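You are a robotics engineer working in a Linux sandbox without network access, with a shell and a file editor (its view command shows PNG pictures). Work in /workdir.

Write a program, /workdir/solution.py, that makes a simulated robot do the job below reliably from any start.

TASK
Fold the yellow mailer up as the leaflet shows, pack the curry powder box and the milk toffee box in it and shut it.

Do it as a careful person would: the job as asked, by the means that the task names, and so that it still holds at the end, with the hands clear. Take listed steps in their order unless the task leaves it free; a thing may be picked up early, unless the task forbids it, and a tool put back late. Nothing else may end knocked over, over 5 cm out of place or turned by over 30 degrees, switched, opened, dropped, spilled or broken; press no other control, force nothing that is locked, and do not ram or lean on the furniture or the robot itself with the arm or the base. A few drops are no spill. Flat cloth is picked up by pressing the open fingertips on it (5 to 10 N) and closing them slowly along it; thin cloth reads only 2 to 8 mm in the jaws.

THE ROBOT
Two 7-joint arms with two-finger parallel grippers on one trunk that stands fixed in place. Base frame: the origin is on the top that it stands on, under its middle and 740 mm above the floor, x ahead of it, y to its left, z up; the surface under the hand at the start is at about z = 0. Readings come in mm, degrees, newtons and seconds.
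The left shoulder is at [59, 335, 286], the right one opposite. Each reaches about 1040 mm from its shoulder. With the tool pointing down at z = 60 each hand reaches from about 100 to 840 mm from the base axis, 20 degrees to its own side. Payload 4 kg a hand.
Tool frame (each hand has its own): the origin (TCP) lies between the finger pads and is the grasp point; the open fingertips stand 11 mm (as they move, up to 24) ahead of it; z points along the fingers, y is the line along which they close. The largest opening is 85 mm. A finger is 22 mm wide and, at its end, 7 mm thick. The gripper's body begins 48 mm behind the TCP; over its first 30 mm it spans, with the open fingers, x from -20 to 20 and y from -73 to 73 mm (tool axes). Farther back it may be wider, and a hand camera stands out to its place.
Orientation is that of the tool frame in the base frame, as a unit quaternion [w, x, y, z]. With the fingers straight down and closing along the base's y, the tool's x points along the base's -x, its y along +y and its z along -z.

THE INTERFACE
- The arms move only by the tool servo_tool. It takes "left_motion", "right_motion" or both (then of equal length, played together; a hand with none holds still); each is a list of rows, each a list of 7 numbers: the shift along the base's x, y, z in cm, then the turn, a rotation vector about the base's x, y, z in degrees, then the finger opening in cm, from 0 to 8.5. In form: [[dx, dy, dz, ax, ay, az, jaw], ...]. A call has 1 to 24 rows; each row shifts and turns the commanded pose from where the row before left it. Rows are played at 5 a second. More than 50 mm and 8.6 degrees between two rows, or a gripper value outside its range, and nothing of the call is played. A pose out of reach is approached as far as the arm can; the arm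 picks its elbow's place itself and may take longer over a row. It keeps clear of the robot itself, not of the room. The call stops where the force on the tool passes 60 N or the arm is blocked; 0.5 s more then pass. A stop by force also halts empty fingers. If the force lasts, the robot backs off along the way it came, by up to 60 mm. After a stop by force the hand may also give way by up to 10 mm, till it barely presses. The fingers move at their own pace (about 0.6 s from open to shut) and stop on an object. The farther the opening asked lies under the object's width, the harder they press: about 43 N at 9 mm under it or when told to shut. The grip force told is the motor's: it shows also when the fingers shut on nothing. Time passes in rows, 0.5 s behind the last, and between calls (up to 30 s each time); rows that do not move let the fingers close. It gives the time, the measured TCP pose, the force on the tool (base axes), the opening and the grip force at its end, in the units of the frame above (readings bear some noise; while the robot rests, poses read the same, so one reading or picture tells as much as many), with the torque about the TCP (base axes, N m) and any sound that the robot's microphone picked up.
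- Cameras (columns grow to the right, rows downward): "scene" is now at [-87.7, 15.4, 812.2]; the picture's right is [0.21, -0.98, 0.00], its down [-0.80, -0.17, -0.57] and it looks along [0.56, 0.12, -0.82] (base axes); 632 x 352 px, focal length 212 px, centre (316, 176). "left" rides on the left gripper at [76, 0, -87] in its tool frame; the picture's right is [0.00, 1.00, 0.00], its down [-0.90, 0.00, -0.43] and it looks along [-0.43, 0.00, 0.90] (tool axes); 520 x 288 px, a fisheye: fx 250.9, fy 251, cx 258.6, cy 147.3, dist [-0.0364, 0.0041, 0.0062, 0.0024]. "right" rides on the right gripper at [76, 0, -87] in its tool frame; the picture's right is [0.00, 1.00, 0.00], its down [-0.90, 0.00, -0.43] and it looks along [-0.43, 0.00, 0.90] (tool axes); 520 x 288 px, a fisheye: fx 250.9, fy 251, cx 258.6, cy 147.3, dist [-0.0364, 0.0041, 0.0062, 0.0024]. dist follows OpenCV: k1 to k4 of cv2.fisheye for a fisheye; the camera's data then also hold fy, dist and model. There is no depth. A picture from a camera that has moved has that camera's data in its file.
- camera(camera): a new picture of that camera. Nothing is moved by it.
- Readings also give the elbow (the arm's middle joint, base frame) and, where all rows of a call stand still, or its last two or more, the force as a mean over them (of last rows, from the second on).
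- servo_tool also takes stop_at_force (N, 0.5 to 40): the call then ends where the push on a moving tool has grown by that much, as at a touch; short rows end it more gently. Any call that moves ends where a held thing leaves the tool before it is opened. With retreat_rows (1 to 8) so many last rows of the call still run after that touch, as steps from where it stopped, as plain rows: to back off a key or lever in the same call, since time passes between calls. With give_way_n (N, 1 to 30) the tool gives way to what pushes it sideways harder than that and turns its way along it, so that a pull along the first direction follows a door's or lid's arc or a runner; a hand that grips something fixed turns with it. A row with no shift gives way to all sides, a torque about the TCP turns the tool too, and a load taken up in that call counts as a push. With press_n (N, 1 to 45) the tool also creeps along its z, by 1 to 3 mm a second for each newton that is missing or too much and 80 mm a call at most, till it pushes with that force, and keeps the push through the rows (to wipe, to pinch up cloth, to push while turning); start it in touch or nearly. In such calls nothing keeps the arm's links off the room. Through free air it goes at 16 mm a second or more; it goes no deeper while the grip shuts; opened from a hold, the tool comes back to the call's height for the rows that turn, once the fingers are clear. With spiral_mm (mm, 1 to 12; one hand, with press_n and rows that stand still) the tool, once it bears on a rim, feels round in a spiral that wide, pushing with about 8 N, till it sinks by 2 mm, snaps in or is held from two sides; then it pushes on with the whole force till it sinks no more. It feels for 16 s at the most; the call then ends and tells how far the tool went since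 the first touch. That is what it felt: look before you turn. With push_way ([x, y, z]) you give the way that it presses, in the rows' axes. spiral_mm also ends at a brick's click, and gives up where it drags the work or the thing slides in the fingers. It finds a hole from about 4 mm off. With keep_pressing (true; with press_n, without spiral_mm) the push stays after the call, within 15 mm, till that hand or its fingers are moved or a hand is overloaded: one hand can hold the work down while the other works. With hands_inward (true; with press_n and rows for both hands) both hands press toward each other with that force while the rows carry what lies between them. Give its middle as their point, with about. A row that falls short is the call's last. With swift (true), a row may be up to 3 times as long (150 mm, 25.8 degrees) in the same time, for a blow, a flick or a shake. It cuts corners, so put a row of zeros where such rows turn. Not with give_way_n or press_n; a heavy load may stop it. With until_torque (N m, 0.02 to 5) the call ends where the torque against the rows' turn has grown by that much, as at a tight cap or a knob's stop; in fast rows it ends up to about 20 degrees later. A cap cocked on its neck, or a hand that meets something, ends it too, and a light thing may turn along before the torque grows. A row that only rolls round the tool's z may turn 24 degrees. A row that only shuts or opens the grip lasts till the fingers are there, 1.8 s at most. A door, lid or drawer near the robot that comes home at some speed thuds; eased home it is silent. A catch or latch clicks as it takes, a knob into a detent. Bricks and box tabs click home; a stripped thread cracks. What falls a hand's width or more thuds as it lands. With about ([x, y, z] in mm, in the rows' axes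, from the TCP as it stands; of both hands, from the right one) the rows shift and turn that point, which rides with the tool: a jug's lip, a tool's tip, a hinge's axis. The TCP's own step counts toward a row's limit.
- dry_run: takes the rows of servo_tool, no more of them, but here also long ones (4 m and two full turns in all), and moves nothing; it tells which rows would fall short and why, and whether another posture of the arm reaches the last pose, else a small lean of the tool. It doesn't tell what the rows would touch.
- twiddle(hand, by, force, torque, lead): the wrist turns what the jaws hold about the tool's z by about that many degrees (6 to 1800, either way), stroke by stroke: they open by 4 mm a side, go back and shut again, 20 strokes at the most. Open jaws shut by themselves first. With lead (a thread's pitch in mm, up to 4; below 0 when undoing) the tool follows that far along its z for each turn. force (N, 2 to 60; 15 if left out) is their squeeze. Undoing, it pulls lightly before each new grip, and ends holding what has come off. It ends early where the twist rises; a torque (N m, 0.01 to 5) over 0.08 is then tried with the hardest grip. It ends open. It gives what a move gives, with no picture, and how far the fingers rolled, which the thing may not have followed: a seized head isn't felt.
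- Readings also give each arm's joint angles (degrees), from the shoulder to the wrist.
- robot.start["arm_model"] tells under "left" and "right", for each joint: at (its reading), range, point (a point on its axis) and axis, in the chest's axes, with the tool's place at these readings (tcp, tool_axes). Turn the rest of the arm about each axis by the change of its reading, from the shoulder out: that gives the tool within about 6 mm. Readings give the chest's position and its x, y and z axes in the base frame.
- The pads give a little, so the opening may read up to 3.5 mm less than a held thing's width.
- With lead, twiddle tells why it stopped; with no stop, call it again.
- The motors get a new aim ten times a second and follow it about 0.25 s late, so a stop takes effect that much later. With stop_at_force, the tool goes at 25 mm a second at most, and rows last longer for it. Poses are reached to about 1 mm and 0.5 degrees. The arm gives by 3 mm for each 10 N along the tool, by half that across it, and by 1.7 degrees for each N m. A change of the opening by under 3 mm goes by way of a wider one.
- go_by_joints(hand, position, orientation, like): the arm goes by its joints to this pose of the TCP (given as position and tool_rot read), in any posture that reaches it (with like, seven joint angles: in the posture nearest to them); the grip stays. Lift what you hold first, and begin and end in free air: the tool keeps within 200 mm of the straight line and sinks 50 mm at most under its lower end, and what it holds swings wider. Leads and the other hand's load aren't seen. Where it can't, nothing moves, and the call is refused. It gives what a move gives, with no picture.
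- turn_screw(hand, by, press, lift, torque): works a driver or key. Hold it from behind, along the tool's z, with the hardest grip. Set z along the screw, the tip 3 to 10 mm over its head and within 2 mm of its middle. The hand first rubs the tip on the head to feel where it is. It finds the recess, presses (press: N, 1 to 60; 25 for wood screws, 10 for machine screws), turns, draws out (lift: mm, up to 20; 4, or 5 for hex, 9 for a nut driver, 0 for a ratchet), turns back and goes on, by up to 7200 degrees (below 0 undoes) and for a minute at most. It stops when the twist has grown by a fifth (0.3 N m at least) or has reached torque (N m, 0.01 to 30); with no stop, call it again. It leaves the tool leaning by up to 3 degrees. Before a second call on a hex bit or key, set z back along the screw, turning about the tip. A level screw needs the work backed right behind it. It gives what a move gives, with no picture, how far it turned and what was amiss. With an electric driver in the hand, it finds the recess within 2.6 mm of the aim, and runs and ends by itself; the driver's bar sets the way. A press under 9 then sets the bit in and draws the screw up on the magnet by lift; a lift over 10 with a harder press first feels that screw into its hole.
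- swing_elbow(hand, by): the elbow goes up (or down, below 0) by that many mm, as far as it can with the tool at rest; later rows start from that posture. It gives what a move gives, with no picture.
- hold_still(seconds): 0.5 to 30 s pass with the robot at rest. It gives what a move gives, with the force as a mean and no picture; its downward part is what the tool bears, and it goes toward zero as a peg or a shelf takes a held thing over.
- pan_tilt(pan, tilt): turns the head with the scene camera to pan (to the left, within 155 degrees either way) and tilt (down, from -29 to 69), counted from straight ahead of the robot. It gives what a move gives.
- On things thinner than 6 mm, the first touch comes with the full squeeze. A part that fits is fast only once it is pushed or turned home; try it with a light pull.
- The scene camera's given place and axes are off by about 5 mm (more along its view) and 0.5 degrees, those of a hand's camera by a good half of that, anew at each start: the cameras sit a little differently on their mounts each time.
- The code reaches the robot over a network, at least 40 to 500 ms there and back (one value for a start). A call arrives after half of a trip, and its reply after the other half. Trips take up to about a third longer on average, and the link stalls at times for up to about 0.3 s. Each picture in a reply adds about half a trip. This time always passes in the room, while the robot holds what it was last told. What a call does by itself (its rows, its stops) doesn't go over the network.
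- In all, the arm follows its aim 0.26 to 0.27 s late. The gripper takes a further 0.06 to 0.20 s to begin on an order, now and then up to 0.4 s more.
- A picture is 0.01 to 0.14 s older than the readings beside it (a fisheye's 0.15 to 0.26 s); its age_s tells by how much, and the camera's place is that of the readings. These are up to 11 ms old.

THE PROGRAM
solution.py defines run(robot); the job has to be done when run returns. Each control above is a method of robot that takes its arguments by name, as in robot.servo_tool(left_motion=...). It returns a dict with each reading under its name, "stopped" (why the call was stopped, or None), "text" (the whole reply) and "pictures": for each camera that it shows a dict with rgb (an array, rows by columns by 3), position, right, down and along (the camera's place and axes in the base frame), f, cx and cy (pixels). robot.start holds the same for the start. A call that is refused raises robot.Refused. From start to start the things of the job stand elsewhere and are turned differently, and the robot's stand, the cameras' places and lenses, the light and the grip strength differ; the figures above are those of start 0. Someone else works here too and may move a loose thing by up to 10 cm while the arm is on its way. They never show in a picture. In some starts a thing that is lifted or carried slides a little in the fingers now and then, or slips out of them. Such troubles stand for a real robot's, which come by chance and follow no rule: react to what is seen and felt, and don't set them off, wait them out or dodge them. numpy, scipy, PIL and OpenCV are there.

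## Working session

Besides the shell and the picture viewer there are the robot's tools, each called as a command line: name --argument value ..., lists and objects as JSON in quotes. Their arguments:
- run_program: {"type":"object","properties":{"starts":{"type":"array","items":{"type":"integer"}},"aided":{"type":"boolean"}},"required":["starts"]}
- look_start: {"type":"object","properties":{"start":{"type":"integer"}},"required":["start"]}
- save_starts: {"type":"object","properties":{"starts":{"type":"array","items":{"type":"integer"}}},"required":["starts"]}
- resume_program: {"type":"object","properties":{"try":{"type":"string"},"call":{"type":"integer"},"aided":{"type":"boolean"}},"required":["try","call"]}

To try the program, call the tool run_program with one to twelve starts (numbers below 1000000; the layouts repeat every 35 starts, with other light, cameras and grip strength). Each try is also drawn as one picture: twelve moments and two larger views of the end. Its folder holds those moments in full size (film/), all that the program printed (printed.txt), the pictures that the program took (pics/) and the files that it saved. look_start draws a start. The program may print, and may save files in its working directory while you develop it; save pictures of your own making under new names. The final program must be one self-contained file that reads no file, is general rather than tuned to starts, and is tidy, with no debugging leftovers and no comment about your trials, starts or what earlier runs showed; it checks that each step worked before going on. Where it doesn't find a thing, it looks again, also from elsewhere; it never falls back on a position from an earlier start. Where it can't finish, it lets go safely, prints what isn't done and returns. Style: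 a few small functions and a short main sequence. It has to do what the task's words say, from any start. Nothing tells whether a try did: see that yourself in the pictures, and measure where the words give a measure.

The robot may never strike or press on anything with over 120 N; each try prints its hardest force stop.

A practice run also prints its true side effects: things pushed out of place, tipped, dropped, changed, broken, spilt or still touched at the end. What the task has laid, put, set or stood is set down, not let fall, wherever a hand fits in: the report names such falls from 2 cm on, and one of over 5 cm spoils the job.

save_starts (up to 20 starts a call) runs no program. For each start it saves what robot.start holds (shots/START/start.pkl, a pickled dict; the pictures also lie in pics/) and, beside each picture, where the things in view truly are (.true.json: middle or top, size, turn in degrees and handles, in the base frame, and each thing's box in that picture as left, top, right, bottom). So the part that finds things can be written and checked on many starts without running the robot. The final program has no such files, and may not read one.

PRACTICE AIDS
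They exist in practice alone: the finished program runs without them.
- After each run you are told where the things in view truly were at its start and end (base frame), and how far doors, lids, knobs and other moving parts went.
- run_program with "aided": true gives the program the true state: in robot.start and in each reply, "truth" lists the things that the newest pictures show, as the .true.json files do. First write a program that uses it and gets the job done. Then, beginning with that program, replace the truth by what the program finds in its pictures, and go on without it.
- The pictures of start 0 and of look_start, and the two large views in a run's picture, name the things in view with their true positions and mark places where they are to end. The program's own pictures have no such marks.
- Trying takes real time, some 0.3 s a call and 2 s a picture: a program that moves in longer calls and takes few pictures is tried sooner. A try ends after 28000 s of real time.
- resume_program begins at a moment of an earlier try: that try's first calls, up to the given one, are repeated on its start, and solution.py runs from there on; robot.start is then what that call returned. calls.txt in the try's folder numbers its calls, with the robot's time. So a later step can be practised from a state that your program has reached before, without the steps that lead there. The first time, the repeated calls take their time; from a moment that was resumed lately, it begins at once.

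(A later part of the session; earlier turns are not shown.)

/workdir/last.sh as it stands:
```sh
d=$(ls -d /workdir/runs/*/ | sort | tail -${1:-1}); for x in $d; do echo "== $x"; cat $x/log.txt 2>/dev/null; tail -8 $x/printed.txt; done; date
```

View /workdir/v/a.png

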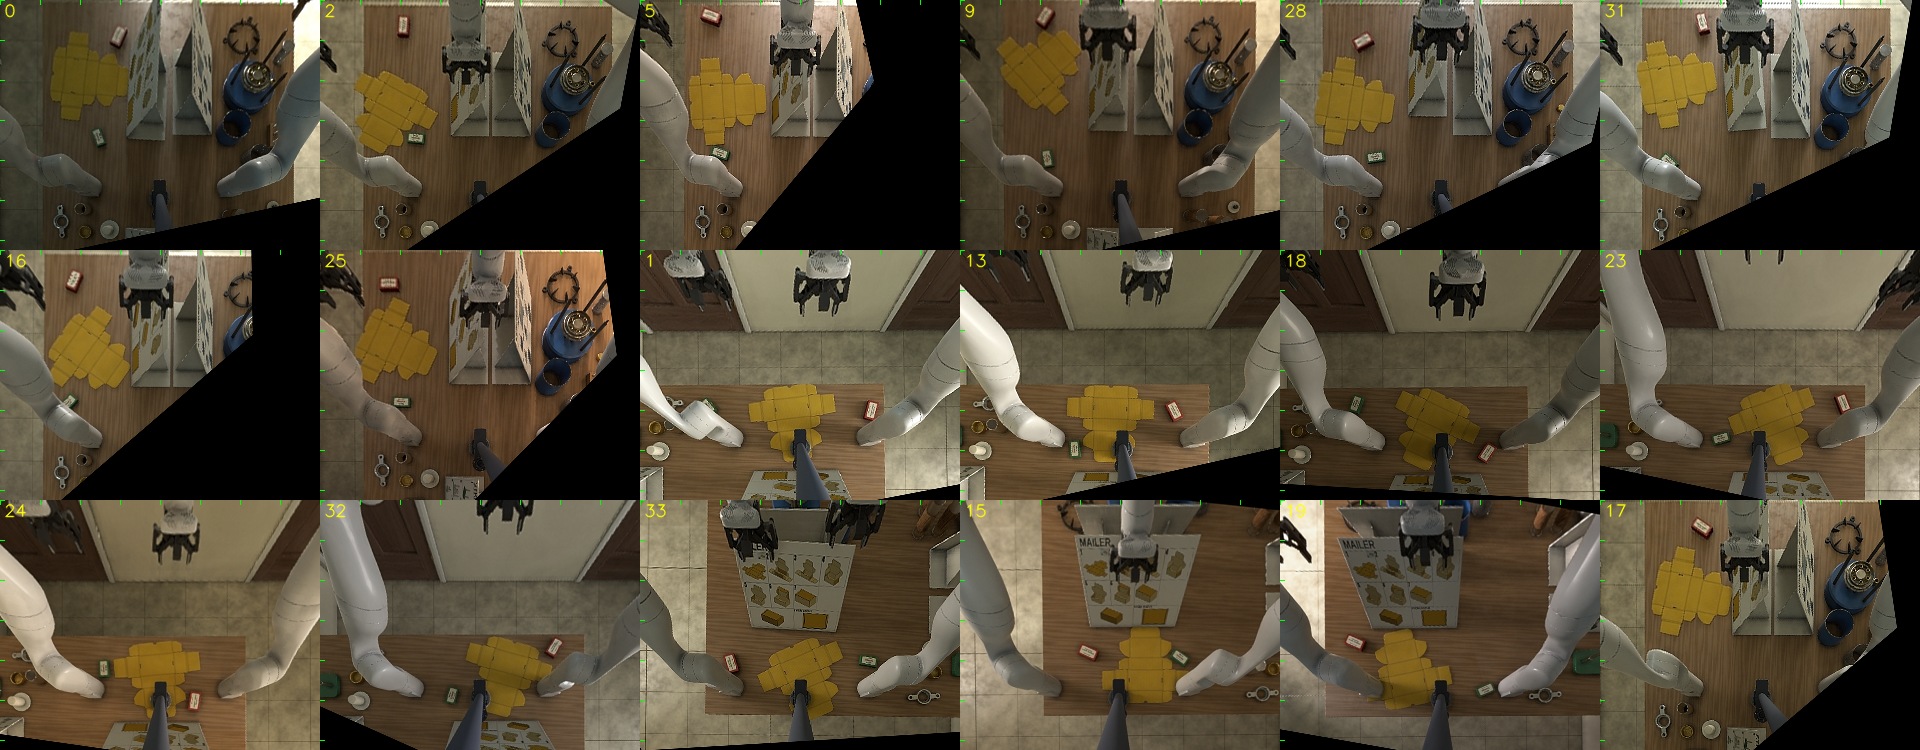

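```bash
cd /workdir; cat > lib2.py <<'E'
import numpy as np, cv2, pickle, time
from scipy.spatial.transform import Rotation as Rot
np.set_printoptions(precision=1,suppress=True,linewidth=200)
def quat2R(q): return Rot.from_quat([q[1],q[2],q[3],q[0]]).as_matrix()
def rv(v): return Rot.from_rotvec(np.radians(np.array(v,float))).as_matrix()
def Rx(a): return rv([a,0,0])
def Ry(a): return rv([0,a,0])
def Rz(a): return rv([0,0,a])
def A(*v): return np.array(v,float)
def unit(v): return v/np.linalg.norm(v)
def wrap(a): return (a+180)%360-180
def azim(v): return np.degrees(np.arctan2(v[1],v[0]))
def cs(a): return np.cos(np.radians(a)),np.sin(np.radians(a))
X,Y,Z=np.eye(3)
SHO={'left':A(60,335,286),'right':A(60,-335,286)}
SH={'front wall':'F','back wall':'B','lid':'Lid','tuck flap':'Tk','left front ear':'lfe','left back ear':'lbe','right front ear':'rfe','right back ear':'rbe','left outer wall':'lo','left wall top':'lt','left inner wall':'li','right outer wall':'ro','right wall top':'rt','right inner wall':'ri','left lid wing':'lw','right lid wing':'rw'}
_log=open('log.txt','w')
def print(*a): _log.write(' '.join(map(str,a))+'\n'); _log.flush()
def tipd(j): return float(np.interp(j,[0,20,40,55,70,85],[23.9,23.9,22.5,19.9,16.2,10.8]))
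def lean(v):
    "tilt that moves the wrist toward v by |v| degrees"
    return rv([-v[1],v[0],0])
def tool(cam,v=(0,0)):
    "fingers down, camera toward azimuth cam, wrist leaning toward v"
    return lean(v)@Rz(cam)@np.diag([1.,-1,-1])
def split(R):
    u=-R[:,2]; t=np.degrees(np.arccos(np.clip(u[2],-1,1))); v=u[:2]/max(np.hypot(*u[:2]),1e-9)*t
    return azim((lean(v).T@R)[:,0]),v
class B:
    def __init__(s,robot):
        s.r=robot; s.last=robot.start; s.jaw={h:min(85,robot.start[h+'_opening']) for h in('left','right')}
        s.cmd={h:s.pose(h) for h in s.jaw}; s.T={}; s.c=A(0,0,0); s.M=np.eye(3); s.note(robot.start); s.n=0
    def note(s,r):
        s.seen={t['name']:t for t in r.get('truth',[])}; s.T.update(s.seen)
    def frame(s):
        m=s.T['yellow mailer']; s.c=A(*m['centre'][:2],0); s.M=Rz(m['yaw'])
    def pose(s,h): return np.array(s.last[h+'_position'],float),quat2R(s.last[h+'_tool_rot'])
    def mpose(s,h):
        p,R=s.pose(h); return s.M.T@(p-s.c),s.M.T@R
    def mcmd(s,h):
        p,R=s.cmd[h]; return s.M.T@(p-s.c),s.M.T@R
    def fit(s,h,p,R,lo=262,hi=712):
        "least extra lean that brings the wrist into reach"
        sh=s.M.T@(SHO[h]-s.c); p=np.array(p,float)
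        for i in range(80):
            d=p-310*R[:,2]-sh; r=np.linalg.norm(d)
            if lo<=r<=hi: break
            ax=unit(np.cross(-R[:,2],d)); R=rv(ax*(0.5 if r<lo else -0.5))@R
        return R
    def play(s,paths,step=45,astep=8,**kw):
        "paths: hand -> list of (p,R,jaw) in the mailer frame"
        n=max(len(v) for v in paths.values()); rows={h:[] for h in paths}
        cur={h:s.cmd[h] for h in paths}
        for i in range(n):
            seg={};m=1
            for h,v in paths.items():
                p,R,j=v[min(i,len(v)-1)]; p=s.c+s.M@np.array(p,float); R=s.M@R
                d=p-cur[h][0]; w=np.degrees(Rot.from_matrix(R@cur[h][1].T).as_rotvec())
                if j is not None: s.jaw[h]=j
                seg[h]=(d,w,s.jaw[h]); cur[h]=(p,R)
                m=int(max(m,np.ceil(np.linalg.norm(d)/step),np.ceil(np.linalg.norm(w)/astep)))
            for h,(d,w,j) in seg.items(): rows[h]+=[[*map(float,d/m/10),*map(float,w/m),float(j/10)]]*m
        N=len(next(iter(rows.values())))
        if 'push_way' in kw: kw['push_way']=list(map(float,s.M@np.array(kw['push_way'],float)))
        for i in range(0,N,24):
            s.last=s.r.servo_tool(**{h+'_motion':v[i:i+24] for h,v in rows.items()},**kw); s.note(s.last); s.n+=1
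            odd=[l for l in s.last['text'].split('\n') if not l.startswith(('time:','left_','right_','chest','head pan','left joints','right joints'))]
            for l in odd:
                if 'as much as was asked' not in l: print('   >>',l[:220])
            if s.last['stopped']: break
        for h in paths: s.cmd[h]=s.pose(h) if (s.last['stopped'] or kw or np.linalg.norm(s.pose(h)[0]-cur[h][0])>4) else cur[h]
        return s.last
    def move(s,h,p,R=None,jaw=None,**kw):
        return s.play({h:[(p,s.mcmd(h)[1] if R is None else R,jaw)]},**kw)
    def by(s,h,d,jaw=None,**kw):
        return s.move(h,s.mcmd(h)[0]+A(*d),None,jaw,**kw)
    def route(s,h,p,R,jaw,z):
        p0,R0=s.mcmd(h); p=np.array(p,float); sh=s.M.T@(SHO[h]-s.c)
        a=A(*p0[:2],max(z,p0[2])); e=A(*p[:2],max(z,p[2]))
        (c0,v0),(c1,v1)=split(R0),split(R)
        out=lambda q,v: azim(q-310*tool(0,v)[:,2]-sh)
        r0,r1=wrap(c0-out(a,v0)),wrap(c1-out(e,v1))
        n=int(max(np.linalg.norm(e-a)/40,abs(r1-r0)/7,np.linalg.norm(v1-v0)/7))+1
        L=[(a,s.fit(h,a,R0),None)]
        for t in np.arange(1,n+1)/n:
            q=a+t*(e-a); v=v0+t*(v1-v0)
            L.append((q,s.fit(h,q,tool(out(q,v)+r0+t*(r1-r0),v)),jaw))
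        return L+[(p,R,jaw)]
    def travel(s,h,p,R,jaw=None,z=150):
        L=s.route(h,p,R,jaw,z)
        s.play({h:L})
        if s.last['stopped'] and 'held thing' in s.last['stopped']: s.play({h:s.route(h,p,R,jaw,z)})
    def wait(s,t): s.last=s.r.hold_still(seconds=t); s.note(s.last); s.n+=1
    def snap(s,c,name=None):
        r=s.r.camera(camera=c); s.note(r); s.n+=1
        if name: pickle.dump(r,open(name+'.pkl','wb'))
        return r
    def log(s,tag,*hands):
        o=f"{s.n:3d} {s.last['time']:6.1f} {tag:10s}"
        for h in hands:
            o+=f" {h[0].upper()}{s.mpose(h)[0]} f{s.M.T@np.array(s.last[h+'_ft_force'])} j{s.last[h+'_opening']:.1f} g{s.last[h+'_grip_force']:.0f}"
        o+=' | '+' '.join(f"{SH[n[14:]]}={t['now']:.0f}" for n,t in s.seen.items() if 'now' in t and n.startswith('yellow') and abs(t['now'])>0.5)
        m=s.seen.get('yellow mailer')
        if m: o+=f" | m{s.M.T@(A(*m['centre'])-s.c)} yaw{m['yaw']:.0f}"+(f" tilt{m['tilt']}" if m['tilt'] else '')
        print(o)
def pivot_pose(P,n,cam,alpha,jaw):
    "inner fingertip's outer edge at P, hand leaning inward (against n) by alpha"
    R=tool(cam,-n[:2]*alpha); s=-np.sign(R[:,1]@n)
    return P-R@A(0,s*(jaw/2+7),tipd(jaw)),R
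E
cat lib2.py > solution.py; cat >> solution.py <<'E'
def run(robot):
    b=B(robot); b.frame(); h='left'
    n=-Y; e=22; r=61.5; P=A(30,-51.5+e,3); cam=180
    p,R=pivot_pose(P,n,cam,-2,84)
    b.travel(h,p+Z*8,R,84); b.log('above',h)
    b.by(h,[0,0,-12],stop_at_force=4,step=4); b.log('touch',h)
    b.by(h,[0,0,0],press_n=25,push_way=-Z); b.log('press',h)
    dz=b.mcmd(h)[0][2]-p[2]
    def go(al,jaw,geo):
        p,R=pivot_pose(P,n,cam,al,geo)
        p0,_=go.last; go.last=(p,R)
        b.move(h,b.mcmd(h)[0]+p-p0,R,jaw,press_n=25,push_way=-Z,astep=4,step=5); b.log(f'a{al} j{jaw}',h)
    go.last=(p,R)
    geo=lambda al: e*cs(al)[0]+np.sqrt(r*r-(e*cs(al)[1])**2)-7
    go(-2,72,geo(0))
    for al,j in((5,72),(15,72),(25,68.5),(35,68.5),(42,65),(50,61.5)): go(al,j,geo(al))
    b.snap('scene')
    go(50,84,84); go(0,84,84)
    go(0,62,66)
    for al,j in((10,58),(20,52),(25,45),(25,35),(25,25),(35,20),(45,15)): go(al,j,j)
    go(45,84,84)
    b.by(h,[0,0,80]); b.log('up',h)
E
```

```text
(no output)
```

run_program --starts '[0]' --aided true

```text
start 0: the program ran to its end; ended at 37 s after 24 calls; force stops 0; side effects: none; picture: runs/013_start0/film.png
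truly, at the start (base frame, mm): yellow mailer middle [608.0, 417.0, 2.0], turned 174.0 degrees; curry powder box middle [795.0, 200.0, 9.0], turned -25.0 degrees; yellow mailer inside top [607.0, 413.0, 3.0], turned 174.0 degrees; milk toffee box middle [302.0, 297.0, 9.0], turned -159.0 degrees; stove tank middle [530.0, -425.0, 101.0], turned 0.0 degrees; heat shield middle [325.0, -340.0, 46.0], turned 0.0 degrees; yellow mailer right inner wall middle [423.0, 438.0, 2.0], turned to 0.0 degrees (shut 90.0, open 0.0); yellow mailer right wall top middle [456.0, 434.0, 2.0], turned to 0.0 degrees (shut 90.0, open 0.0); yellow mailer right front ear middle [510.0, 509.0, 2.0], turned to -0.0 degrees (shut 90.0, open 0.0); leaflet middle [530.0, -162.0, 133.0], turned 0.0 degrees; yellow mailer right outer wall middle [489.0, 430.0, 2.0], turned to -0.0 degrees (shut 90.0, open 0.0); yellow mailer right back ear middle [492.0, 349.0, 2.0], turned to -0.0 degrees (shut 90.0, open 0.0); yellow mailer front wall middle [617.0, 499.0, 2.0], turned to 0.0 degrees (shut 90.0, open 0.0); pan support middle [798.0, -403.0, 11.0], turned 10.0 degrees; wide pierced sleeve middle [195.0, -455.0, 38.0], turned 0.0 degrees
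truly, at the end (base frame, mm): yellow mailer middle [607.0, 384.0, 2.0], turned 175.0 degrees; curry powder box middle [795.0, 200.0, 9.0], turned -25.0 degrees; yellow mailer inside top [606.0, 380.0, 3.0], turned 175.0 degrees; milk toffee box middle [302.0, 297.0, 9.0], turned -159.0 degrees; yellow mailer front wall middle [614.0, 466.0, 2.0], turned to 0.0 degrees (shut 90.0, open 0.0); yellow mailer right front ear middle [506.0, 474.0, 2.0], turned to 1.3 degrees (shut 90.0, open 0.0); yellow mailer left front ear middle [721.0, 455.0, 2.0], turned to 1.3 degrees (shut 90.0, open 0.0); yellow mailer right outer wall middle [488.0, 394.0, 2.0], turned to 0.3 degrees (shut 90.0, open 0.0); yellow mailer right wall top middle [454.0, 397.0, 2.0], turned to -0.1 degrees (shut 90.0, open 0.0); yellow mailer left outer wall middle [725.0, 374.0, 2.0], turned to 0.3 degrees (shut 90.0, open 0.0); yellow mailer back wall middle [600.0, 302.0, 2.0], turned to -0.1 degrees (shut 90.0, open 0.0); yellow mailer right inner wall middle [421.0, 400.0, 2.0], turned to -0.1 degrees (shut 90.0, open 0.0); yellow mailer right back ear middle [493.0, 313.0, 2.0], turned to 0.5 degrees (shut 90.0, open 0.0); yellow mailer left wall top middle [759.0, 371.0, 2.0], turned to -0.1 degrees (shut 90.0, open 0.0); yellow mailer left back ear middle [707.0, 295.0, 2.0], turned to 0.6 degrees (shut 90.0, open 0.0); yellow mailer left inner wall middle [792.0, 368.0, 2.0], turned to -0.1 degrees (shut 90.0, open 0.0)
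truly, parts that move: yellow mailer right inner wall turns from 90 (shut) to 0 (open) degrees: 0 at the start, -0.1 to 0 on the way, -0.1 at the end; yellow mailer right wall top turns from 90 (shut) to 0 (open) degrees: 0 at the start, -0.1 to 0 on the way, -0.1 at the end; yellow mailer right front ear turns from 90 (shut) to 0 (open) degrees: -0 at the start, -0 to 1.4 on the way, 1.3 at the end; yellow mailer right outer wall turns from 90 (shut) to 0 (open) degrees: -0 at the start, -0 to 0.9 on the way, 0.3 at the end; yellow mailer right back ear turns from 90 (shut) to 0 (open) degrees: -0 at the start, -0 to 0.5 on the way, 0.5 at the end; yellow mailer front wall turns from 90 (shut) to 0 (open) degrees: 0 at the start, 0 to 5.4 on the way, 0 at the end; yellow mailer left front ear turns from 90 (shut) to 0 (open) degrees: -0 at the start, -0 to 1.4 on the way, 1.3 at the end; yellow mailer back wall turns from 90 (shut) to 0 (open) degrees: 0.1 at the start, -0.1 to 0.2 on the way, -0.1 at the end
```

```bash
cd /workdir; ./last.sh
```

```text
== /workdir/runs/013_start0/
  2    7.2 above      L[ 31.3 -77.8  19.7] f[-0.4  0.2 -0.2] j85.4 g0 |  | m[0. 0. 2.] yaw174
  3    8.9 touch      L[ 27.8 -78.4  12.4] f[0.6 1.1 0.9] j85.4 g0 |  | m[0. 0. 2.] yaw174
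  4    9.7 press      L[ 27.9 -78.5  12.1] f[1.  0.2 9.5] j85.5 g1 |  | m[0. 0. 2.] yaw174
  5   11.1 a-2 j72    L[ 26.8 -75.9  16.6] f[ 0.3 -0.8 11.8] j73.7 g5 |  | m[-1.  -0.1  2. ] yaw174
  6   12.1 a5 j72     L[ 26.4 -73.2  18.1] f[ 4.7  0.3 21.2] j76.6 g15 | F=5 | m[-1.  -0.1  2. ] yaw174
   >> stopped in row 3 (left hand): the held thing left the tool; the commanded pose is now the measured one
  7   13.7 a15 j72    L[ 27.  -66.2  13.1] f[ 1.3 -1.1  2.7] j74.2 g0 |  | m[ 0.2 -2.   2. ] yaw174
  8   14.9 a25 j68.5  L[ 25.5 -61.7  12.8] f[ 4.5 -2.1 21.1] j71.0 g1 |  | m[-1.7 -3.2  2. ] yaw174
  9   16.3 a35 j68.5  L[ 25.  -59.9  23.5] f[ 5.9 -9.2 35.2] j69.0 g0 |  | m[-1.7 -3.2  2. ] yaw174
 10   17.9 a42 j65    L[ 24.5 -51.2  30.1] f[ 4.8 -3.9 37. ] j64.9 g0 | ro=1 | m[-2.1  0.8  2. ] yaw174
 11   19.0 a50 j61.5  L[ 24.2 -46.   36.4] f[ 2.7 -6.2 35.3] j59.4 g0 | ro=1 | m[-2.1  0.8  2. ] yaw174
 13   20.4 a50 j84    L[ 24.8 -55.4  39.5] f[-0.7 -7.5 24. ] j84.0 g0 | rfe=1 ro=1 | m[-1.4  3.9  2. ] yaw174
 14   24.1 a0 j84     L[ 22.3 -74.    9.1] f[ 5.5  3.4 29.1] j87.5 g15 | rfe=1 ro=1 | m[-1.4  3.9  2. ] yaw174
 15   25.4 a0 j62     L[ 21.1 -77.2  13.4] f[  0.5 -10.6  21.8] j67.9 g12 | rfe=1 | m[-1.8  7.9  2. ] yaw174
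 16   26.6 a10 j58    L[ 21.9 -66.   13.6] f[ 0.1 -7.2 18.2] j63.0 g7 | rfe=1 lfe=1 | m[-1.7 15.9  2. ] yaw175
 17   27.9 a20 j52    L[ 21.8 -52.9  13.6] f[-1.1 -1.6 20.3] j55.6 g6 | rfe=1 lfe=1 | m[-1.7 15.9  2. ] yaw175
 18   29.0 a25 j45    L[ 21.7 -52.3  14.5] f[-0.4 -9.9 25.2] j47.5 g0 | rfe=1 lfe=1 | m[-1.7 15.9  2. ] yaw175
 19   30.5 a25 j35    L[ 21.7 -50.2  15.9] f[ -0.9 -13.7  27.5] j39.3 g8 | rfe=1 lfe=1 | m[-1.9 17.9  2. ] yaw175
 20   31.6 a25 j25    L[ 21.9 -45.6  18.5] f[  1.  -12.6  31.4] j28.9 g13 | rfe=1 lfe=1 | m[-2.4 22.9  2. ] yaw175
 21   32.8 a35 j20    L[ 22.4 -35.8  17.7] f[-2.8 -9.8 24.9] j22.5 g1 | rfe=1 lfe=1 | m[-2.  28.9  2. ] yaw175
   >> stopped in row 3 (left hand): the held thing left the tool; the commanded pose is now the measured one
 22   34.1 a45 j15    L[ 22.2 -32.3  20.1] f[0.1 0.2 3.2] j15.3 g0 | rfe=1 lfe=1 | m[-1.1 30.   2. ] yaw175
 23   36.3 a45 j84    L[ 18.8 -58.6  32.5] f[ 2.8  8.5 22.6] j84.3 g0 | rfe=1 lfe=1 lbe=1 | m[-3.7 34.8  2. ] yaw175
 24   37.4 up         L[ 24.4 -64.6  99.6] f[-0.1  0.3  0.8] j84.3 g0 | rfe=1 lfe=1 lbe=1 | m[-2.5 32.9  2. ] yaw175
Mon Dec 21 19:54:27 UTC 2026
```

```bash
cd /workdir; cat lib2.py > solution.py; cat >> solution.py <<'E'
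def run(robot):
    b=B(robot); b.frame(); h='left'
    R=tool(180); tgt=A(30,0,80)
    b.travel(h,tgt,R,40)
    def err(tag,t=None):
        p,Rm=b.mpose(h); print(f"{b.last['time']:6.1f} {tag:12s}",np.round(p-(tgt if t is None else t),1).tolist(),np.round(np.degrees(Rot.from_matrix(Rm@R.T).as_rotvec()),2).tolist(),np.round(b.M.T@np.array(b.last['left_ft_force']),1).tolist(),b.last['left_opening'])
    def rows(L,**kw):
        b.last=robot.servo_tool(left_motion=[[*map(float,b.M@A(*d)/10),0,0,0,4.0] for d in L],**kw)
        if b.last['stopped']: print('   ',b.last['stopped'][:200])
    err('arrive')
    for i in range(3): rows([[0,0,0]]); err('zero')
    b.wait(2); err('wait')
    for i in range(4): rows([[0.5,0,0]]); tgt=tgt+A(.5,0,0); err('+0.5x')
    for i in range(4): rows([[-0.5,0,0]]); tgt=tgt-A(.5,0,0); err('-0.5x')
    for d in ([0,0,-20],[0,0,20],[20,0,0],[-20,0,0],[0,20,0],[0,-20,0],[0,0,-40]):
        rows([d]); tgt=tgt+A(*d); err(str(d)); rows([[0,0,0]]); err('  zero')
    rows([[0,0,-5]],stop_at_force=4); tgt=tgt-A(0,0,5); err('guard free')
    rows([[0,0,-5]]*3,stop_at_force=4); err('touch')
    for i in range(2): rows([[0,0,0]]); err('zero')
    for i in range(5): rows([[0,0,-2]]); err('-2z')
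    for i in range(2): rows([[0,0,0]]); err('zero')
    rows([[0,0,0]]*5,press_n=25); err('press25')
    rows([[0,0,0]]*5,press_n=25); err('press25')
    for i in range(2): rows([[0,0,0]]); err('zero')
    rows([[0,0,0]]*5,press_n=25); err('press25')
    rows([[0,0,10]]); err('up10')
    rows([[0,0,10]]); err('up10')
E
```

```text
(no output)
```

run_program --starts '[0]'

```text
start 0: the program crashed; ended at 0 s after 0 calls; force stops 0; side effects: none; picture: runs/014_start0/film.png
truly, at the start (base frame, mm): yellow mailer middle [608.0, 417.0, 2.0], turned 174.0 degrees; curry powder box middle [795.0, 200.0, 9.0], turned -25.0 degrees; yellow mailer inside top [607.0, 413.0, 3.0], turned 174.0 degrees; milk toffee box middle [302.0, 297.0, 9.0], turned -159.0 degrees; stove tank middle [530.0, -425.0, 101.0], turned 0.0 degrees; heat shield middle [325.0, -340.0, 46.0], turned 0.0 degrees; yellow mailer right inner wall middle [423.0, 438.0, 2.0], turned to 0.0 degrees (shut 90.0, open 0.0); yellow mailer right wall top middle [456.0, 434.0, 2.0], turned to 0.0 degrees (shut 90.0, open 0.0); yellow mailer right front ear middle [510.0, 509.0, 2.0], turned to -0.0 degrees (shut 90.0, open 0.0); leaflet middle [530.0, -162.0, 133.0], turned 0.0 degrees; yellow mailer right outer wall middle [489.0, 430.0, 2.0], turned to -0.0 degrees (shut 90.0, open 0.0); yellow mailer right back ear middle [492.0, 349.0, 2.0], turned to -0.0 degrees (shut 90.0, open 0.0); yellow mailer front wall middle [617.0, 499.0, 2.0], turned to 0.0 degrees (shut 90.0, open 0.0); pan support middle [798.0, -403.0, 11.0], turned 10.0 degrees; wide pierced sleeve middle [195.0, -455.0, 38.0], turned 0.0 degrees
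truly, at the end (base frame, mm): yellow mailer middle [608.0, 417.0, 2.0], turned 174.0 degrees; curry powder box middle [795.0, 200.0, 9.0], turned -25.0 degrees; yellow mailer inside top [607.0, 413.0, 3.0], turned 174.0 degrees; milk toffee box middle [302.0, 297.0, 9.0], turned -159.0 degrees; stove tank middle [530.0, -425.0, 101.0], turned 0.0 degrees; heat shield middle [325.0, -340.0, 46.0], turned 0.0 degrees; yellow mailer right inner wall middle [423.0, 438.0, 2.0], turned to 0.0 degrees (shut 90.0, open 0.0); yellow mailer right wall top middle [456.0, 434.0, 2.0], turned to 0.0 degrees (shut 90.0, open 0.0); yellow mailer right front ear middle [510.0, 509.0, 2.0], turned to -0.0 degrees (shut 90.0, open 0.0); leaflet middle [530.0, -162.0, 133.0], turned 0.0 degrees; yellow mailer right outer wall middle [489.0, 430.0, 2.0], turned to -0.0 degrees (shut 90.0, open 0.0); yellow mailer right back ear middle [492.0, 349.0, 2.0], turned to -0.0 degrees (shut 90.0, open 0.0); yellow mailer front wall middle [617.0, 499.0, 2.0], turned to 0.0 degrees (shut 90.0, open 0.0); pan support middle [798.0, -403.0, 11.0], turned 10.0 degrees; wide pierced sleeve middle [195.0, -455.0, 38.0], turned 0.0 degrees
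truly, parts that move: yellow mailer right inner wall turns from 90 (shut) to 0 (open) degrees: 0 at the start, 0 to 0 on the way, 0 at the end; yellow mailer right wall top turns from 90 (shut) to 0 (open) degrees: 0 at the start, 0 to 0 on the way, 0 at the end; yellow mailer right front ear turns from 90 (shut) to 0 (open) degrees: -0 at the start, -0 to -0 on the way, -0 at the end; yellow mailer right outer wall turns from 90 (shut) to 0 (open) degrees: -0 at the start, -0 to -0 on the way, -0 at the end; yellow mailer right back ear turns from 90 (shut) to 0 (open) degrees: -0 at the start, -0 to -0 on the way, -0 at the end; yellow mailer front wall turns from 90 (shut) to 0 (open) degrees: 0 at the start, 0 to 0 on the way, 0 at the end
Traceback (most recent call last):
  File "solution.py", line 111, in run
    b=B(robot); b.frame(); h='left'
                ~~~~~~~^^
  File "solution.py", line 36, in frame
    m=s.T['yellow mailer']; s.c=A(*m['centre'][:2],0); s.M=Rz(m['yaw'])
      ~~~^^^^^^^^^^^^^^^^^
KeyError: 'yellow mailer'
```

run_program --starts '[0]' --aided true

```text
start 0: the program ran to its end; ended at 50 s after 46 calls; force stops 0; side effects: none; picture: runs/015_start0/film.png
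truly, at the start (base frame, mm): yellow mailer middle [608.0, 417.0, 2.0], turned 174.0 degrees; curry powder box middle [795.0, 200.0, 9.0], turned -25.0 degrees; yellow mailer inside top [607.0, 413.0, 3.0], turned 174.0 degrees; milk toffee box middle [302.0, 297.0, 9.0], turned -159.0 degrees; stove tank middle [530.0, -425.0, 101.0], turned 0.0 degrees; heat shield middle [325.0, -340.0, 46.0], turned 0.0 degrees; yellow mailer right inner wall middle [423.0, 438.0, 2.0], turned to 0.0 degrees (shut 90.0, open 0.0); yellow mailer right wall top middle [456.0, 434.0, 2.0], turned to 0.0 degrees (shut 90.0, open 0.0); yellow mailer right front ear middle [510.0, 509.0, 2.0], turned to -0.0 degrees (shut 90.0, open 0.0); leaflet middle [530.0, -162.0, 133.0], turned 0.0 degrees; yellow mailer right outer wall middle [489.0, 430.0, 2.0], turned to -0.0 degrees (shut 90.0, open 0.0); yellow mailer right back ear middle [492.0, 349.0, 2.0], turned to -0.0 degrees (shut 90.0, open 0.0); yellow mailer front wall middle [617.0, 499.0, 2.0], turned to 0.0 degrees (shut 90.0, open 0.0); pan support middle [798.0, -403.0, 11.0], turned 10.0 degrees; wide pierced sleeve middle [195.0, -455.0, 38.0], turned 0.0 degrees
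truly, at the end (base frame, mm): yellow mailer middle [609.0, 418.0, 2.0], turned 174.0 degrees; curry powder box middle [795.0, 200.0, 9.0], turned -25.0 degrees; yellow mailer inside top [609.0, 414.0, 3.0], turned 174.0 degrees; milk toffee box middle [302.0, 297.0, 9.0], turned -159.0 degrees; yellow mailer front wall middle [618.0, 499.0, 2.0], turned to 0.0 degrees (shut 90.0, open 0.0); yellow mailer back wall middle [600.0, 336.0, 2.0], turned to 0.0 degrees (shut 90.0, open 0.0); yellow mailer right outer wall middle [491.0, 431.0, 2.0], turned to 0.0 degrees (shut 90.0, open 0.0); yellow mailer right back ear middle [493.0, 349.0, 2.0], turned to 0.0 degrees (shut 90.0, open 0.0); yellow mailer right front ear middle [511.0, 510.0, 2.0], turned to 0.0 degrees (shut 90.0, open 0.0); yellow mailer right wall top middle [457.0, 434.0, 2.0], turned to 0.0 degrees (shut 90.0, open 0.0); yellow mailer left outer wall middle [727.0, 405.0, 2.0], turned to 0.0 degrees (shut 90.0, open 0.0); yellow mailer right inner wall middle [424.0, 438.0, 2.0], turned to 0.0 degrees (shut 90.0, open 0.0); yellow mailer left back ear middle [707.0, 326.0, 2.0], turned to 0.0 degrees (shut 90.0, open 0.0); yellow mailer left front ear middle [725.0, 486.0, 2.0], turned to 0.0 degrees (shut 90.0, open 0.0); yellow mailer lid middle [591.0, 256.0, 2.0], turned to 0.0 degrees (shut 90.0, open 0.0); yellow mailer right lid wing middle [492.0, 267.0, 2.0], turned to -0.0 degrees (shut 90.0, open 0.0)
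truly, parts that move: yellow mailer right inner wall turns from 90 (shut) to 0 (open) degrees: 0 at the start, 0 to 0 on the way, 0 at the end; yellow mailer right wall top turns from 90 (shut) to 0 (open) degrees: 0 at the start, 0 to 0 on the way, 0 at the end; yellow mailer right front ear turns from 90 (shut) to 0 (open) degrees: -0 at the start, -0 to -0 on the way, 0 at the end; yellow mailer right outer wall turns from 90 (shut) to 0 (open) degrees: -0 at the start, -0 to -0 on the way, 0 at the end; yellow mailer right back ear turns from 90 (shut) to 0 (open) degrees: -0 at the start, -0 to -0 on the way, 0 at the end; yellow mailer front wall turns from 90 (shut) to 0 (open) degrees: 0 at the start, 0 to 0 on the way, 0 at the end; yellow mailer back wall turns from 90 (shut) to 0 (open) degrees: 0.1 at the start, -0 to 0.1 on the way, 0 at the end; yellow mailer left front ear turns from 90 (shut) to 0 (open) degrees: -0 at the start, -0 to -0 on the way, 0 at the end
```

```bash
cd /workdir; ./last.sh
```

```text
== /workdir/runs/015_start0/
   7.3 arrive       [-1.0, 1.0, 0.8] [-0.22, -0.13, -0.19] [-0.1, -0.1, 0.1] 40.5
   8.1 zero         [-0.4, 1.0, 0.9] [-0.22, -0.13, -0.07] [-1.1, 0.5, -0.4] 40.5
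   8.9 zero         [-0.4, 1.0, 0.9] [-0.22, -0.13, -0.07] [-0.3, -0.1, 0.7] 40.5
   9.8 zero         [-0.4, 1.0, 0.8] [-0.22, -0.13, -0.07] [1.3, 0.5, 0.3] 40.5
  12.4 wait         [-0.4, 1.0, 0.8] [-0.22, -0.13, -0.07] [-0.4, -0.2, 0.4] 40.5
  13.2 +0.5x        [-0.9, 1.0, 0.8] [-0.22, -0.13, -0.07] [-0.3, -0.0, 1.0] 40.5
  14.0 +0.5x        [0.1, 0.3, -0.4] [-0.22, -0.13, -0.07] [-0.3, -0.0, -0.5] 40.5
  14.9 +0.5x        [-0.6, 0.3, -0.1] [-0.22, -0.13, -0.07] [0.3, 0.5, -0.3] 40.5
  15.7 +0.5x        [-1.0, 0.4, -1.2] [-0.22, -0.13, -0.07] [-0.7, -0.5, -0.4] 40.5
  16.6 -0.5x        [-0.9, 0.3, -0.3] [-0.22, -0.13, -0.07] [-0.4, -0.5, 0.1] 40.5
  17.4 -0.5x        [-0.4, 0.3, -0.2] [-0.22, -0.13, -0.07] [-0.4, 0.7, -0.2] 40.5
  18.2 -0.5x        [-0.7, 0.1, -0.0] [-0.22, -0.13, -0.07] [0.7, -0.6, -0.1] 40.5
  19.1 -0.5x        [-0.5, 1.0, -0.4] [-0.22, -0.13, -0.07] [-0.2, -0.2, -0.2] 40.5
  19.9 [0, 0, -20]  [-1.1, -0.5, 0.4] [-0.22, -0.13, -0.07] [-0.3, 0.2, 0.4] 40.5
  20.7   zero       [-1.1, -0.6, 0.6] [-0.22, -0.13, -0.07] [-0.4, 0.7, -0.3] 40.5
  21.6 [0, 0, 20]   [-0.3, -1.0, -1.5] [-0.23, -0.01, -0.07] [0.7, -0.4, -0.1] 40.5
  22.4   zero       [-0.2, -0.9, -1.9] [-0.22, -0.13, -0.07] [-0.5, 0.3, 0.1] 40.5
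  23.2 [20, 0, 0]   [0.7, -2.1, -1.9] [-0.23, -0.01, -0.07] [-0.3, 0.4, 0.7] 40.5
  24.1   zero       [0.4, -2.0, -2.1] [-0.22, -0.13, -0.07] [0.1, -0.5, -0.2] 40.5
  24.9 [-20, 0, 0]  [0.3, -0.8, -2.0] [-0.22, -0.13, -0.07] [-0.2, 0.9, -0.6] 40.5
  25.7   zero       [0.7, -0.9, -1.9] [-0.22, -0.13, -0.07] [0.6, 0.4, -0.3] 40.5
  26.6 [0, 20, 0]   [0.9, -0.7, -1.2] [-0.34, -0.13, -0.07] [0.9, 0.2, 0.4] 40.5
  27.4   zero       [0.8, -0.5, -1.5] [-0.22, -0.13, -0.07] [-0.0, -0.8, -0.3] 40.5
  28.2 [0, -20, 0]  [3.1, -0.1, -0.2] [-0.11, -0.12, -0.19] [-0.1, 0.8, 0.0] 40.5
  29.1   zero       [3.0, -0.5, 0.1] [-0.22, -0.13, -0.07] [0.8, 0.5, 0.0] 40.5
  29.9 [0, 0, -40]  [-0.3, -1.7, 0.5] [-0.22, -0.13, -0.07] [-0.5, 0.5, -0.7] 40.5
  30.7   zero       [0.2, -1.5, 0.3] [-0.22, -0.13, -0.07] [0.2, -0.4, -0.1] 40.5
  31.6 guard free   [0.4, -0.0, 0.3] [-0.22, -0.13, -0.07] [-0.6, 1.6, -0.6] 40.5
    stopped in row 3 (left hand): the force on the tool changed by as much as was asked; the commanded pose now lies on the row's line, as far along as the tool got
  33.0 touch        [0.7, -0.1, -9.7] [-0.11, -0.12, -0.07] [-0.1, 0.3, 0.8] 40.5
  33.8 zero         [0.5, -0.1, -9.7] [-0.22, -0.13, -0.19] [1.0, -0.7, 1.1] 40.5
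  34.6 zero         [0.5, -0.1, -9.7] [-0.22, -0.13, -0.07] [0.5, 0.1, 0.2] 40.5
  35.5 -2z          [0.4, -0.2, -9.8] [-0.11, -0.12, -0.19] [0.9, -0.4, 3.5] 40.5
  36.3 -2z          [0.4, -0.2, -9.9] [-0.11, -0.12, -0.19] [2.5, 1.1, 5.9] 40.5
  37.1 -2z          [-0.5, -0.3, -9.7] [-0.11, -0.12, -0.19] [4.2, 1.4, 10.9] 40.5
  38.6 -2z          [-0.8, -1.0, -9.9] [-0.01, 0.11, -0.19] [4.5, 1.2, 13.8] 40.5
  39.4 -2z          [-0.9, -0.9, -10.0] [-0.01, 0.11, -0.19] [5.4, 0.7, 18.0] 41.3
  40.3 zero         [-0.9, -0.9, -10.0] [-0.01, 0.11, -0.19] [5.2, 0.7, 17.4] 41.3
  41.1 zero         [-0.9, -0.9, -10.0] [-0.01, 0.11, -0.19] [4.8, 1.3, 18.3] 41.3
  42.7 press25      [-0.9, -1.0, -10.2] [-0.01, 0.11, -0.19] [8.3, 1.7, 24.6] 41.7
  44.4 press25      [-1.0, -1.0, -10.2] [-0.01, 0.23, -0.19] [8.6, 2.2, 27.4] 42.1
  45.2 zero         [-1.0, -1.0, -10.2] [-0.01, 0.11, -0.19] [9.0, 1.4, 26.2] 42.1
  46.0 zero         [-1.0, -1.0, -10.2] [-0.01, 0.11, -0.19] [9.1, 0.8, 26.8] 42.1
  47.7 press25      [-1.1, -1.0, -10.2] [-0.01, 0.11, -0.19] [7.5, 1.4, 25.3] 41.9
    stopped in row 1 (left hand): the held thing left the tool; the commanded pose is now the measured one
  48.7 up10         [-0.9, -0.9, -9.4] [0.01, -0.11, -0.19] [1.1, -1.0, 0.9] 40.3
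  49.5 up10         [-1.3, -0.9, 1.1] [-0.11, -0.01, -0.19] [-0.3, -0.0, 0.4] 40.3
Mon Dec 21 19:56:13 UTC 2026
```

```bash
cd /workdir; cat lib2.py > solution.py; cat >> solution.py <<'E'
def pry(b,h,crease,n,r,e,under,N,amax,astep,cam):
    b.frame()
    P=A(*crease,3)-n*e
    geo=lambda al: e*cs(al)[0]+np.sqrt(r*r-(e*cs(al)[1])**2)-7
    j0=min(85,geo(0)+7)
    p,R=pivot_pose(P,n,cam,-3,j0)
    b.travel(h,p+Z*8,R,j0,z=100)
    off=b.mpose(h)[0]-p; b.by(h,[-off[0],-off[1],0]); b.cmd[h]=b.pose(h)
    b.by(h,[0,0,-12],stop_at_force=4,step=4)
    b.play({h:[(*b.mcmd(h),None)]*3},press_n=N,push_way=-Z); b.log('press',h)
    base=b.mcmd(h)[0]-p
    pose=lambda al,j:(pivot_pose(P,n,cam,al,geo(al))[0]+base,pivot_pose(P,n,cam,al,geo(al))[1],j)
    j=geo(0)-under
    L=[pose(-3,j)]*3
    b.play({h:L},press_n=N,push_way=-Z); b.log('squeeze',h)
    b.cmd[h]=(b.c+b.M@L[0][0],b.M@L[0][1])
    L=[]
    for al in np.arange(-3+astep,amax+.1,astep):
        if geo(al)-under<j-3.2: j=geo(al)-under
        L.append(pose(al,j))
    b.play({h:L},press_n=N,push_way=-Z,astep=8.5); b.log('tilted',h)
    b.play({h:[(*b.mcmd(h),85)]*2}); b.by(h,Z*50-n*20); 
    if b.last['stopped']: b.by(h,Z*50-n*20)
    b.snap('scene'); b.log('off',h)
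def run(robot):
    b=B(robot); b.frame(); h='left'
    pry(b,h,(30,-51.5),-Y,61.5,20,9,25,45,6,180)
    pry(b,h,(-156,28),-X,59,20,6,20,45,3,90)
    pry(b,h,(156,28),X,59,20,12,30,45,8,90)
    b.travel(h,[0,0,250],tool(180)); b.log('end',h)
E
```

```text
(no output)
```

run_program --starts '[6]' --aided true

```text
start 6: the program ran to its end; ended at 48 s after 29 calls; force stops 0; side effects: none; picture: runs/016_start6/film.png
truly, at the start (base frame, mm): yellow mailer middle [557.0, 417.0, 2.0], turned -163.0 degrees; curry powder box middle [828.0, 441.0, 9.0], turned 41.0 degrees; yellow mailer inside top [558.0, 413.0, 3.0], turned -163.0 degrees; milk toffee box middle [316.0, 311.0, 9.0], turned -67.0 degrees; leaflet middle [530.0, 46.0, 133.0], turned 180.0 degrees; leaflet middle [530.0, -162.0, 133.0], turned 0.0 degrees; yellow mailer right front ear middle [431.0, 463.0, 2.0], turned to -0.0 degrees (shut 90.0, open 0.0); yellow mailer front wall middle [534.0, 495.0, 2.0], turned to 0.0 degrees (shut 90.0, open 0.0); yellow mailer right outer wall middle [443.0, 383.0, 2.0], turned to -0.0 degrees (shut 90.0, open 0.0); yellow mailer right wall top middle [411.0, 373.0, 2.0], turned to -0.0 degrees (shut 90.0, open 0.0); yellow mailer left front ear middle [637.0, 525.0, 2.0], turned to -0.0 degrees (shut 90.0, open 0.0); yellow mailer right lid wing middle [509.0, 233.0, 2.0], turned to 0.0 degrees (shut 90.0, open 0.0); yellow mailer right inner wall middle [379.0, 364.0, 2.0], turned to -0.0 degrees (shut 90.0, open 0.0); yellow mailer tuck flap middle [626.0, 188.0, 2.0], turned to -0.0 degrees (shut 90.0, open 0.0); yellow mailer right back ear middle [477.0, 309.0, 2.0], turned to 0.0 degrees (shut 90.0, open 0.0);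 yellow mailer left outer wall middle [671.0, 451.0, 2.0], turned to -0.0 degrees (shut 90.0, open 0.0)
truly, at the end (base frame, mm): yellow mailer middle [574.0, 416.0, 2.0], turned -165.0 degrees; curry powder box middle [844.0, 443.0, 9.0], turned 44.0 degrees; yellow mailer inside top [575.0, 412.0, 3.0], turned -165.0 degrees; milk toffee box middle [328.0, 319.0, 9.0], turned -70.0 degrees; yellow mailer right outer wall middle [459.0, 384.0, 2.0], turned to -0.0 degrees (shut 90.0, open 0.0); yellow mailer back wall middle [595.0, 336.0, 2.0], turned to -0.0 degrees (shut 90.0, open 0.0); leaflet middle [528.0, 40.0, 133.0], turned 180.0 degrees; yellow mailer front wall middle [552.0, 494.0, 2.0], turned to 0.5 degrees (shut 90.0, open 0.0); yellow mailer right back ear middle [491.0, 310.0, 2.0], turned to 0.1 degrees (shut 90.0, open 0.0); yellow mailer right front ear middle [449.0, 465.0, 2.0], turned to 0.1 degrees (shut 90.0, open 0.0); yellow mailer right wall top middle [426.0, 375.0, 2.0], turned to 0.0 degrees (shut 90.0, open 0.0); yellow mailer right inner wall middle [394.0, 367.0, 2.0], turned to 0.2 degrees (shut 90.0, open 0.0); yellow mailer left outer wall middle [688.0, 447.0, 2.0], turned to 0.1 degrees (shut 90.0, open 0.0); yellow mailer lid middle [616.0, 259.0, 2.0], turned to 0.0 degrees (shut 90.0, open 0.0); yellow mailer left back ear middle [699.0, 366.0, 2.0], turned to 0.3 degrees (shut 90.0, open 0.0); yellow mailer left front ear middle [656.0, 522.0, 2.0], turned to 0.2 degrees (shut 90.0, open 0.0)
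truly, parts that move: yellow mailer right front ear turns from 90 (shut) to 0 (open) degrees: -0 at the start, -0 to 0.1 on the way, 0.1 at the end; yellow mailer front wall turns from 90 (shut) to 0 (open) degrees: 0 at the start, 0 to 0.5 on the way, 0.5 at the end; yellow mailer right outer wall turns from 90 (shut) to 0 (open) degrees: -0 at the start, -0.1 to 0.2 on the way, -0 at the end; yellow mailer right wall top turns from 90 (shut) to 0 (open) degrees: -0 at the start, -0.4 to -0 on the way, 0 at the end; yellow mailer left front ear turns from 90 (shut) to 0 (open) degrees: -0 at the start, -0 to 0.2 on the way, 0.2 at the end; yellow mailer right lid wing turns from 90 (shut) to 0 (open) degrees: 0 at the start, 0 to 0.2 on the way, 0.2 at the end; yellow mailer right inner wall turns from 90 (shut) to 0 (open) degrees: -0 at the start, -0.1 to 0.5 on the way, 0.2 at the end; yellow mailer tuck flap turns from 90 (shut) to 0 (open) degrees: -0 at the start, -0 to -0 on the way, -0 at the end
```

```bash
cd /workdir; ./last.sh
```

```text
== /workdir/runs/016_start6/
  5   10.1 press      L[ 30.4 -81.9  11.8] f[ 5.8 -2.9 21.3] j85.0 g12 |  | m[0. 0. 2.] yaw-163
  6   11.3 squeeze    L[ 29.4 -83.5  18.1] f[ 7.4 -9.1 26.3] j68.3 g14 |  | m[-1.5 -4.8  2. ] yaw-164
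   >> stopped in row 6 (left hand): the held thing left the tool; the commanded pose is now the measured one
  7   13.0 tilted     L[ 28.2 -60.9  17.1] f[-0.4  2.2  3.2] j63.0 g0 |  | m[0.8 6.  2. ] yaw-163
 10   15.6 off        L[ 28.7 -44.2  66.8] f[ 0.4  0.6 -0.1] j85.0 g0 |  | m[0.1 7.3 2. ] yaw-163
 14   23.2 press      L[-185.3   27.3   13.3] f[ 3.2 -0.2 16.5] j81.8 g10 |  | m[-1.2 -0.7  2. ] yaw-163
 15   24.4 squeeze    L[-185.5   27.4   18. ] f[-1.7 -0.6 16.9] j67.6 g10 |  | m[-3.8  1.2  2. ] yaw-163
   >> stopped in row 16 (left hand): the held thing left the tool; the commanded pose is now the measured one
 16   28.2 tilted     L[-163.    27.2   31.8] f[ 0.3 -1.4  1.6] j59.4 g0 | li=3 lt=-3 | m[18.7 -0.5  2. ] yaw-163
 19   30.6 off        L[-144.2   27.3   79.3] f[-0.6  0.1 -0.2] j85.5 g0 | li=4 lt=-1 | m[23.5 -1.9  2. ] yaw-163
 23   36.7 press      L[177.9  27.3  15.5] f[ 2.3  0.4 16.2] j81.0 g0 |  | m[-29.8   1.8   2. ] yaw-165
 24   38.4 squeeze    L[170.4  27.8  19.3] f[-2.4 -2.3 21.2] j65.8 g10 |  | m[-29.8   1.8   2. ] yaw-165
 25   40.8 tilted     L[149.2  27.   28.8] f[10.6 -2.1 34.7] j50.8 g0 |  | m[-19.6   0.8   2. ] yaw-165
 28   44.1 off        L[126.4  26.7  65.1] f[ 0.3 -0.5 -0.1] j85.1 g0 |  | m[-39.6   0.6   2. ] yaw-165
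 29   48.0 end        L[ -0.6   0.8 250.9] f[ 0.4 -0.  -0.4] j85.1 g0 |  | m[-39.6   0.6   2. ] yaw-165
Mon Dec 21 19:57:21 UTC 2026
```

```bash
cd /workdir; cat lib2.py > solution.py; cat >> solution.py <<'E'
def stroke(b,h,tag,d,N,step,R,jaw):
    b.frame(); d=A(*d,0); p=A(0,50,0)-d/2
    b.travel(h,p+Z*40,R,jaw,z=50)
    b.by(h,[0,0,-30],stop_at_force=3,step=5)
    b.play({h:[(*b.mcmd(h),None)]*3},press_n=N,push_way=-Z)
    b.frame(); p0=b.mpose(h)[0]
    b.by(h,d,press_n=N,push_way=-Z,step=step)
    m=b.T['yellow mailer']; dm=b.M.T@(A(*m['centre'][:2],0)-b.c)
    print(tag,'hand',b.mpose(h)[0]-p0,'card',dm,'yaw',round(wrap(m['yaw']-azim(b.M[:,0]))),'eff %.2f'%(dm@d/(d@d)),'f',b.M.T@b.last[h+'_ft_force'])
    b.by(h,Z*25)
    if b.last['stopped']: b.by(h,Z*25)
def run(robot):
    b=B(robot); h='left'; V=tool(180); s=-1
    for tag,N,step,R,jaw,d in [('15N mid',15,6,V,0,(60,0)),('5N',5,6,V,0,(60,0)),('35N',35,6,V,0,(60,0)),('fast',15,30,V,0,(60,0)),('slow',15,2.5,V,0,(60,0)),('open',15,6,V,50,(60,0)),
        ('leanx',15,6,tool(180,(20,0)),0,(60,0)),('leanx',15,6,tool(180,(20,0)),0,(60,0)),('corner',15,6,tool(180,(15,-15)),0,(60,0)),('corner',15,6,tool(180,(15,-15)),0,(60,0)),
        ('y',15,6,V,0,(0,60)),('y',15,6,V,0,(0,60)),('leany',15,6,tool(180,(0,-20)),0,(0,60)),('leany',15,6,tool(180,(0,-20)),0,(0,60))]:
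        stroke(b,h,tag,A(*d)*s,N,step,R,jaw); s=-s
E
```

```text
(no output)
```

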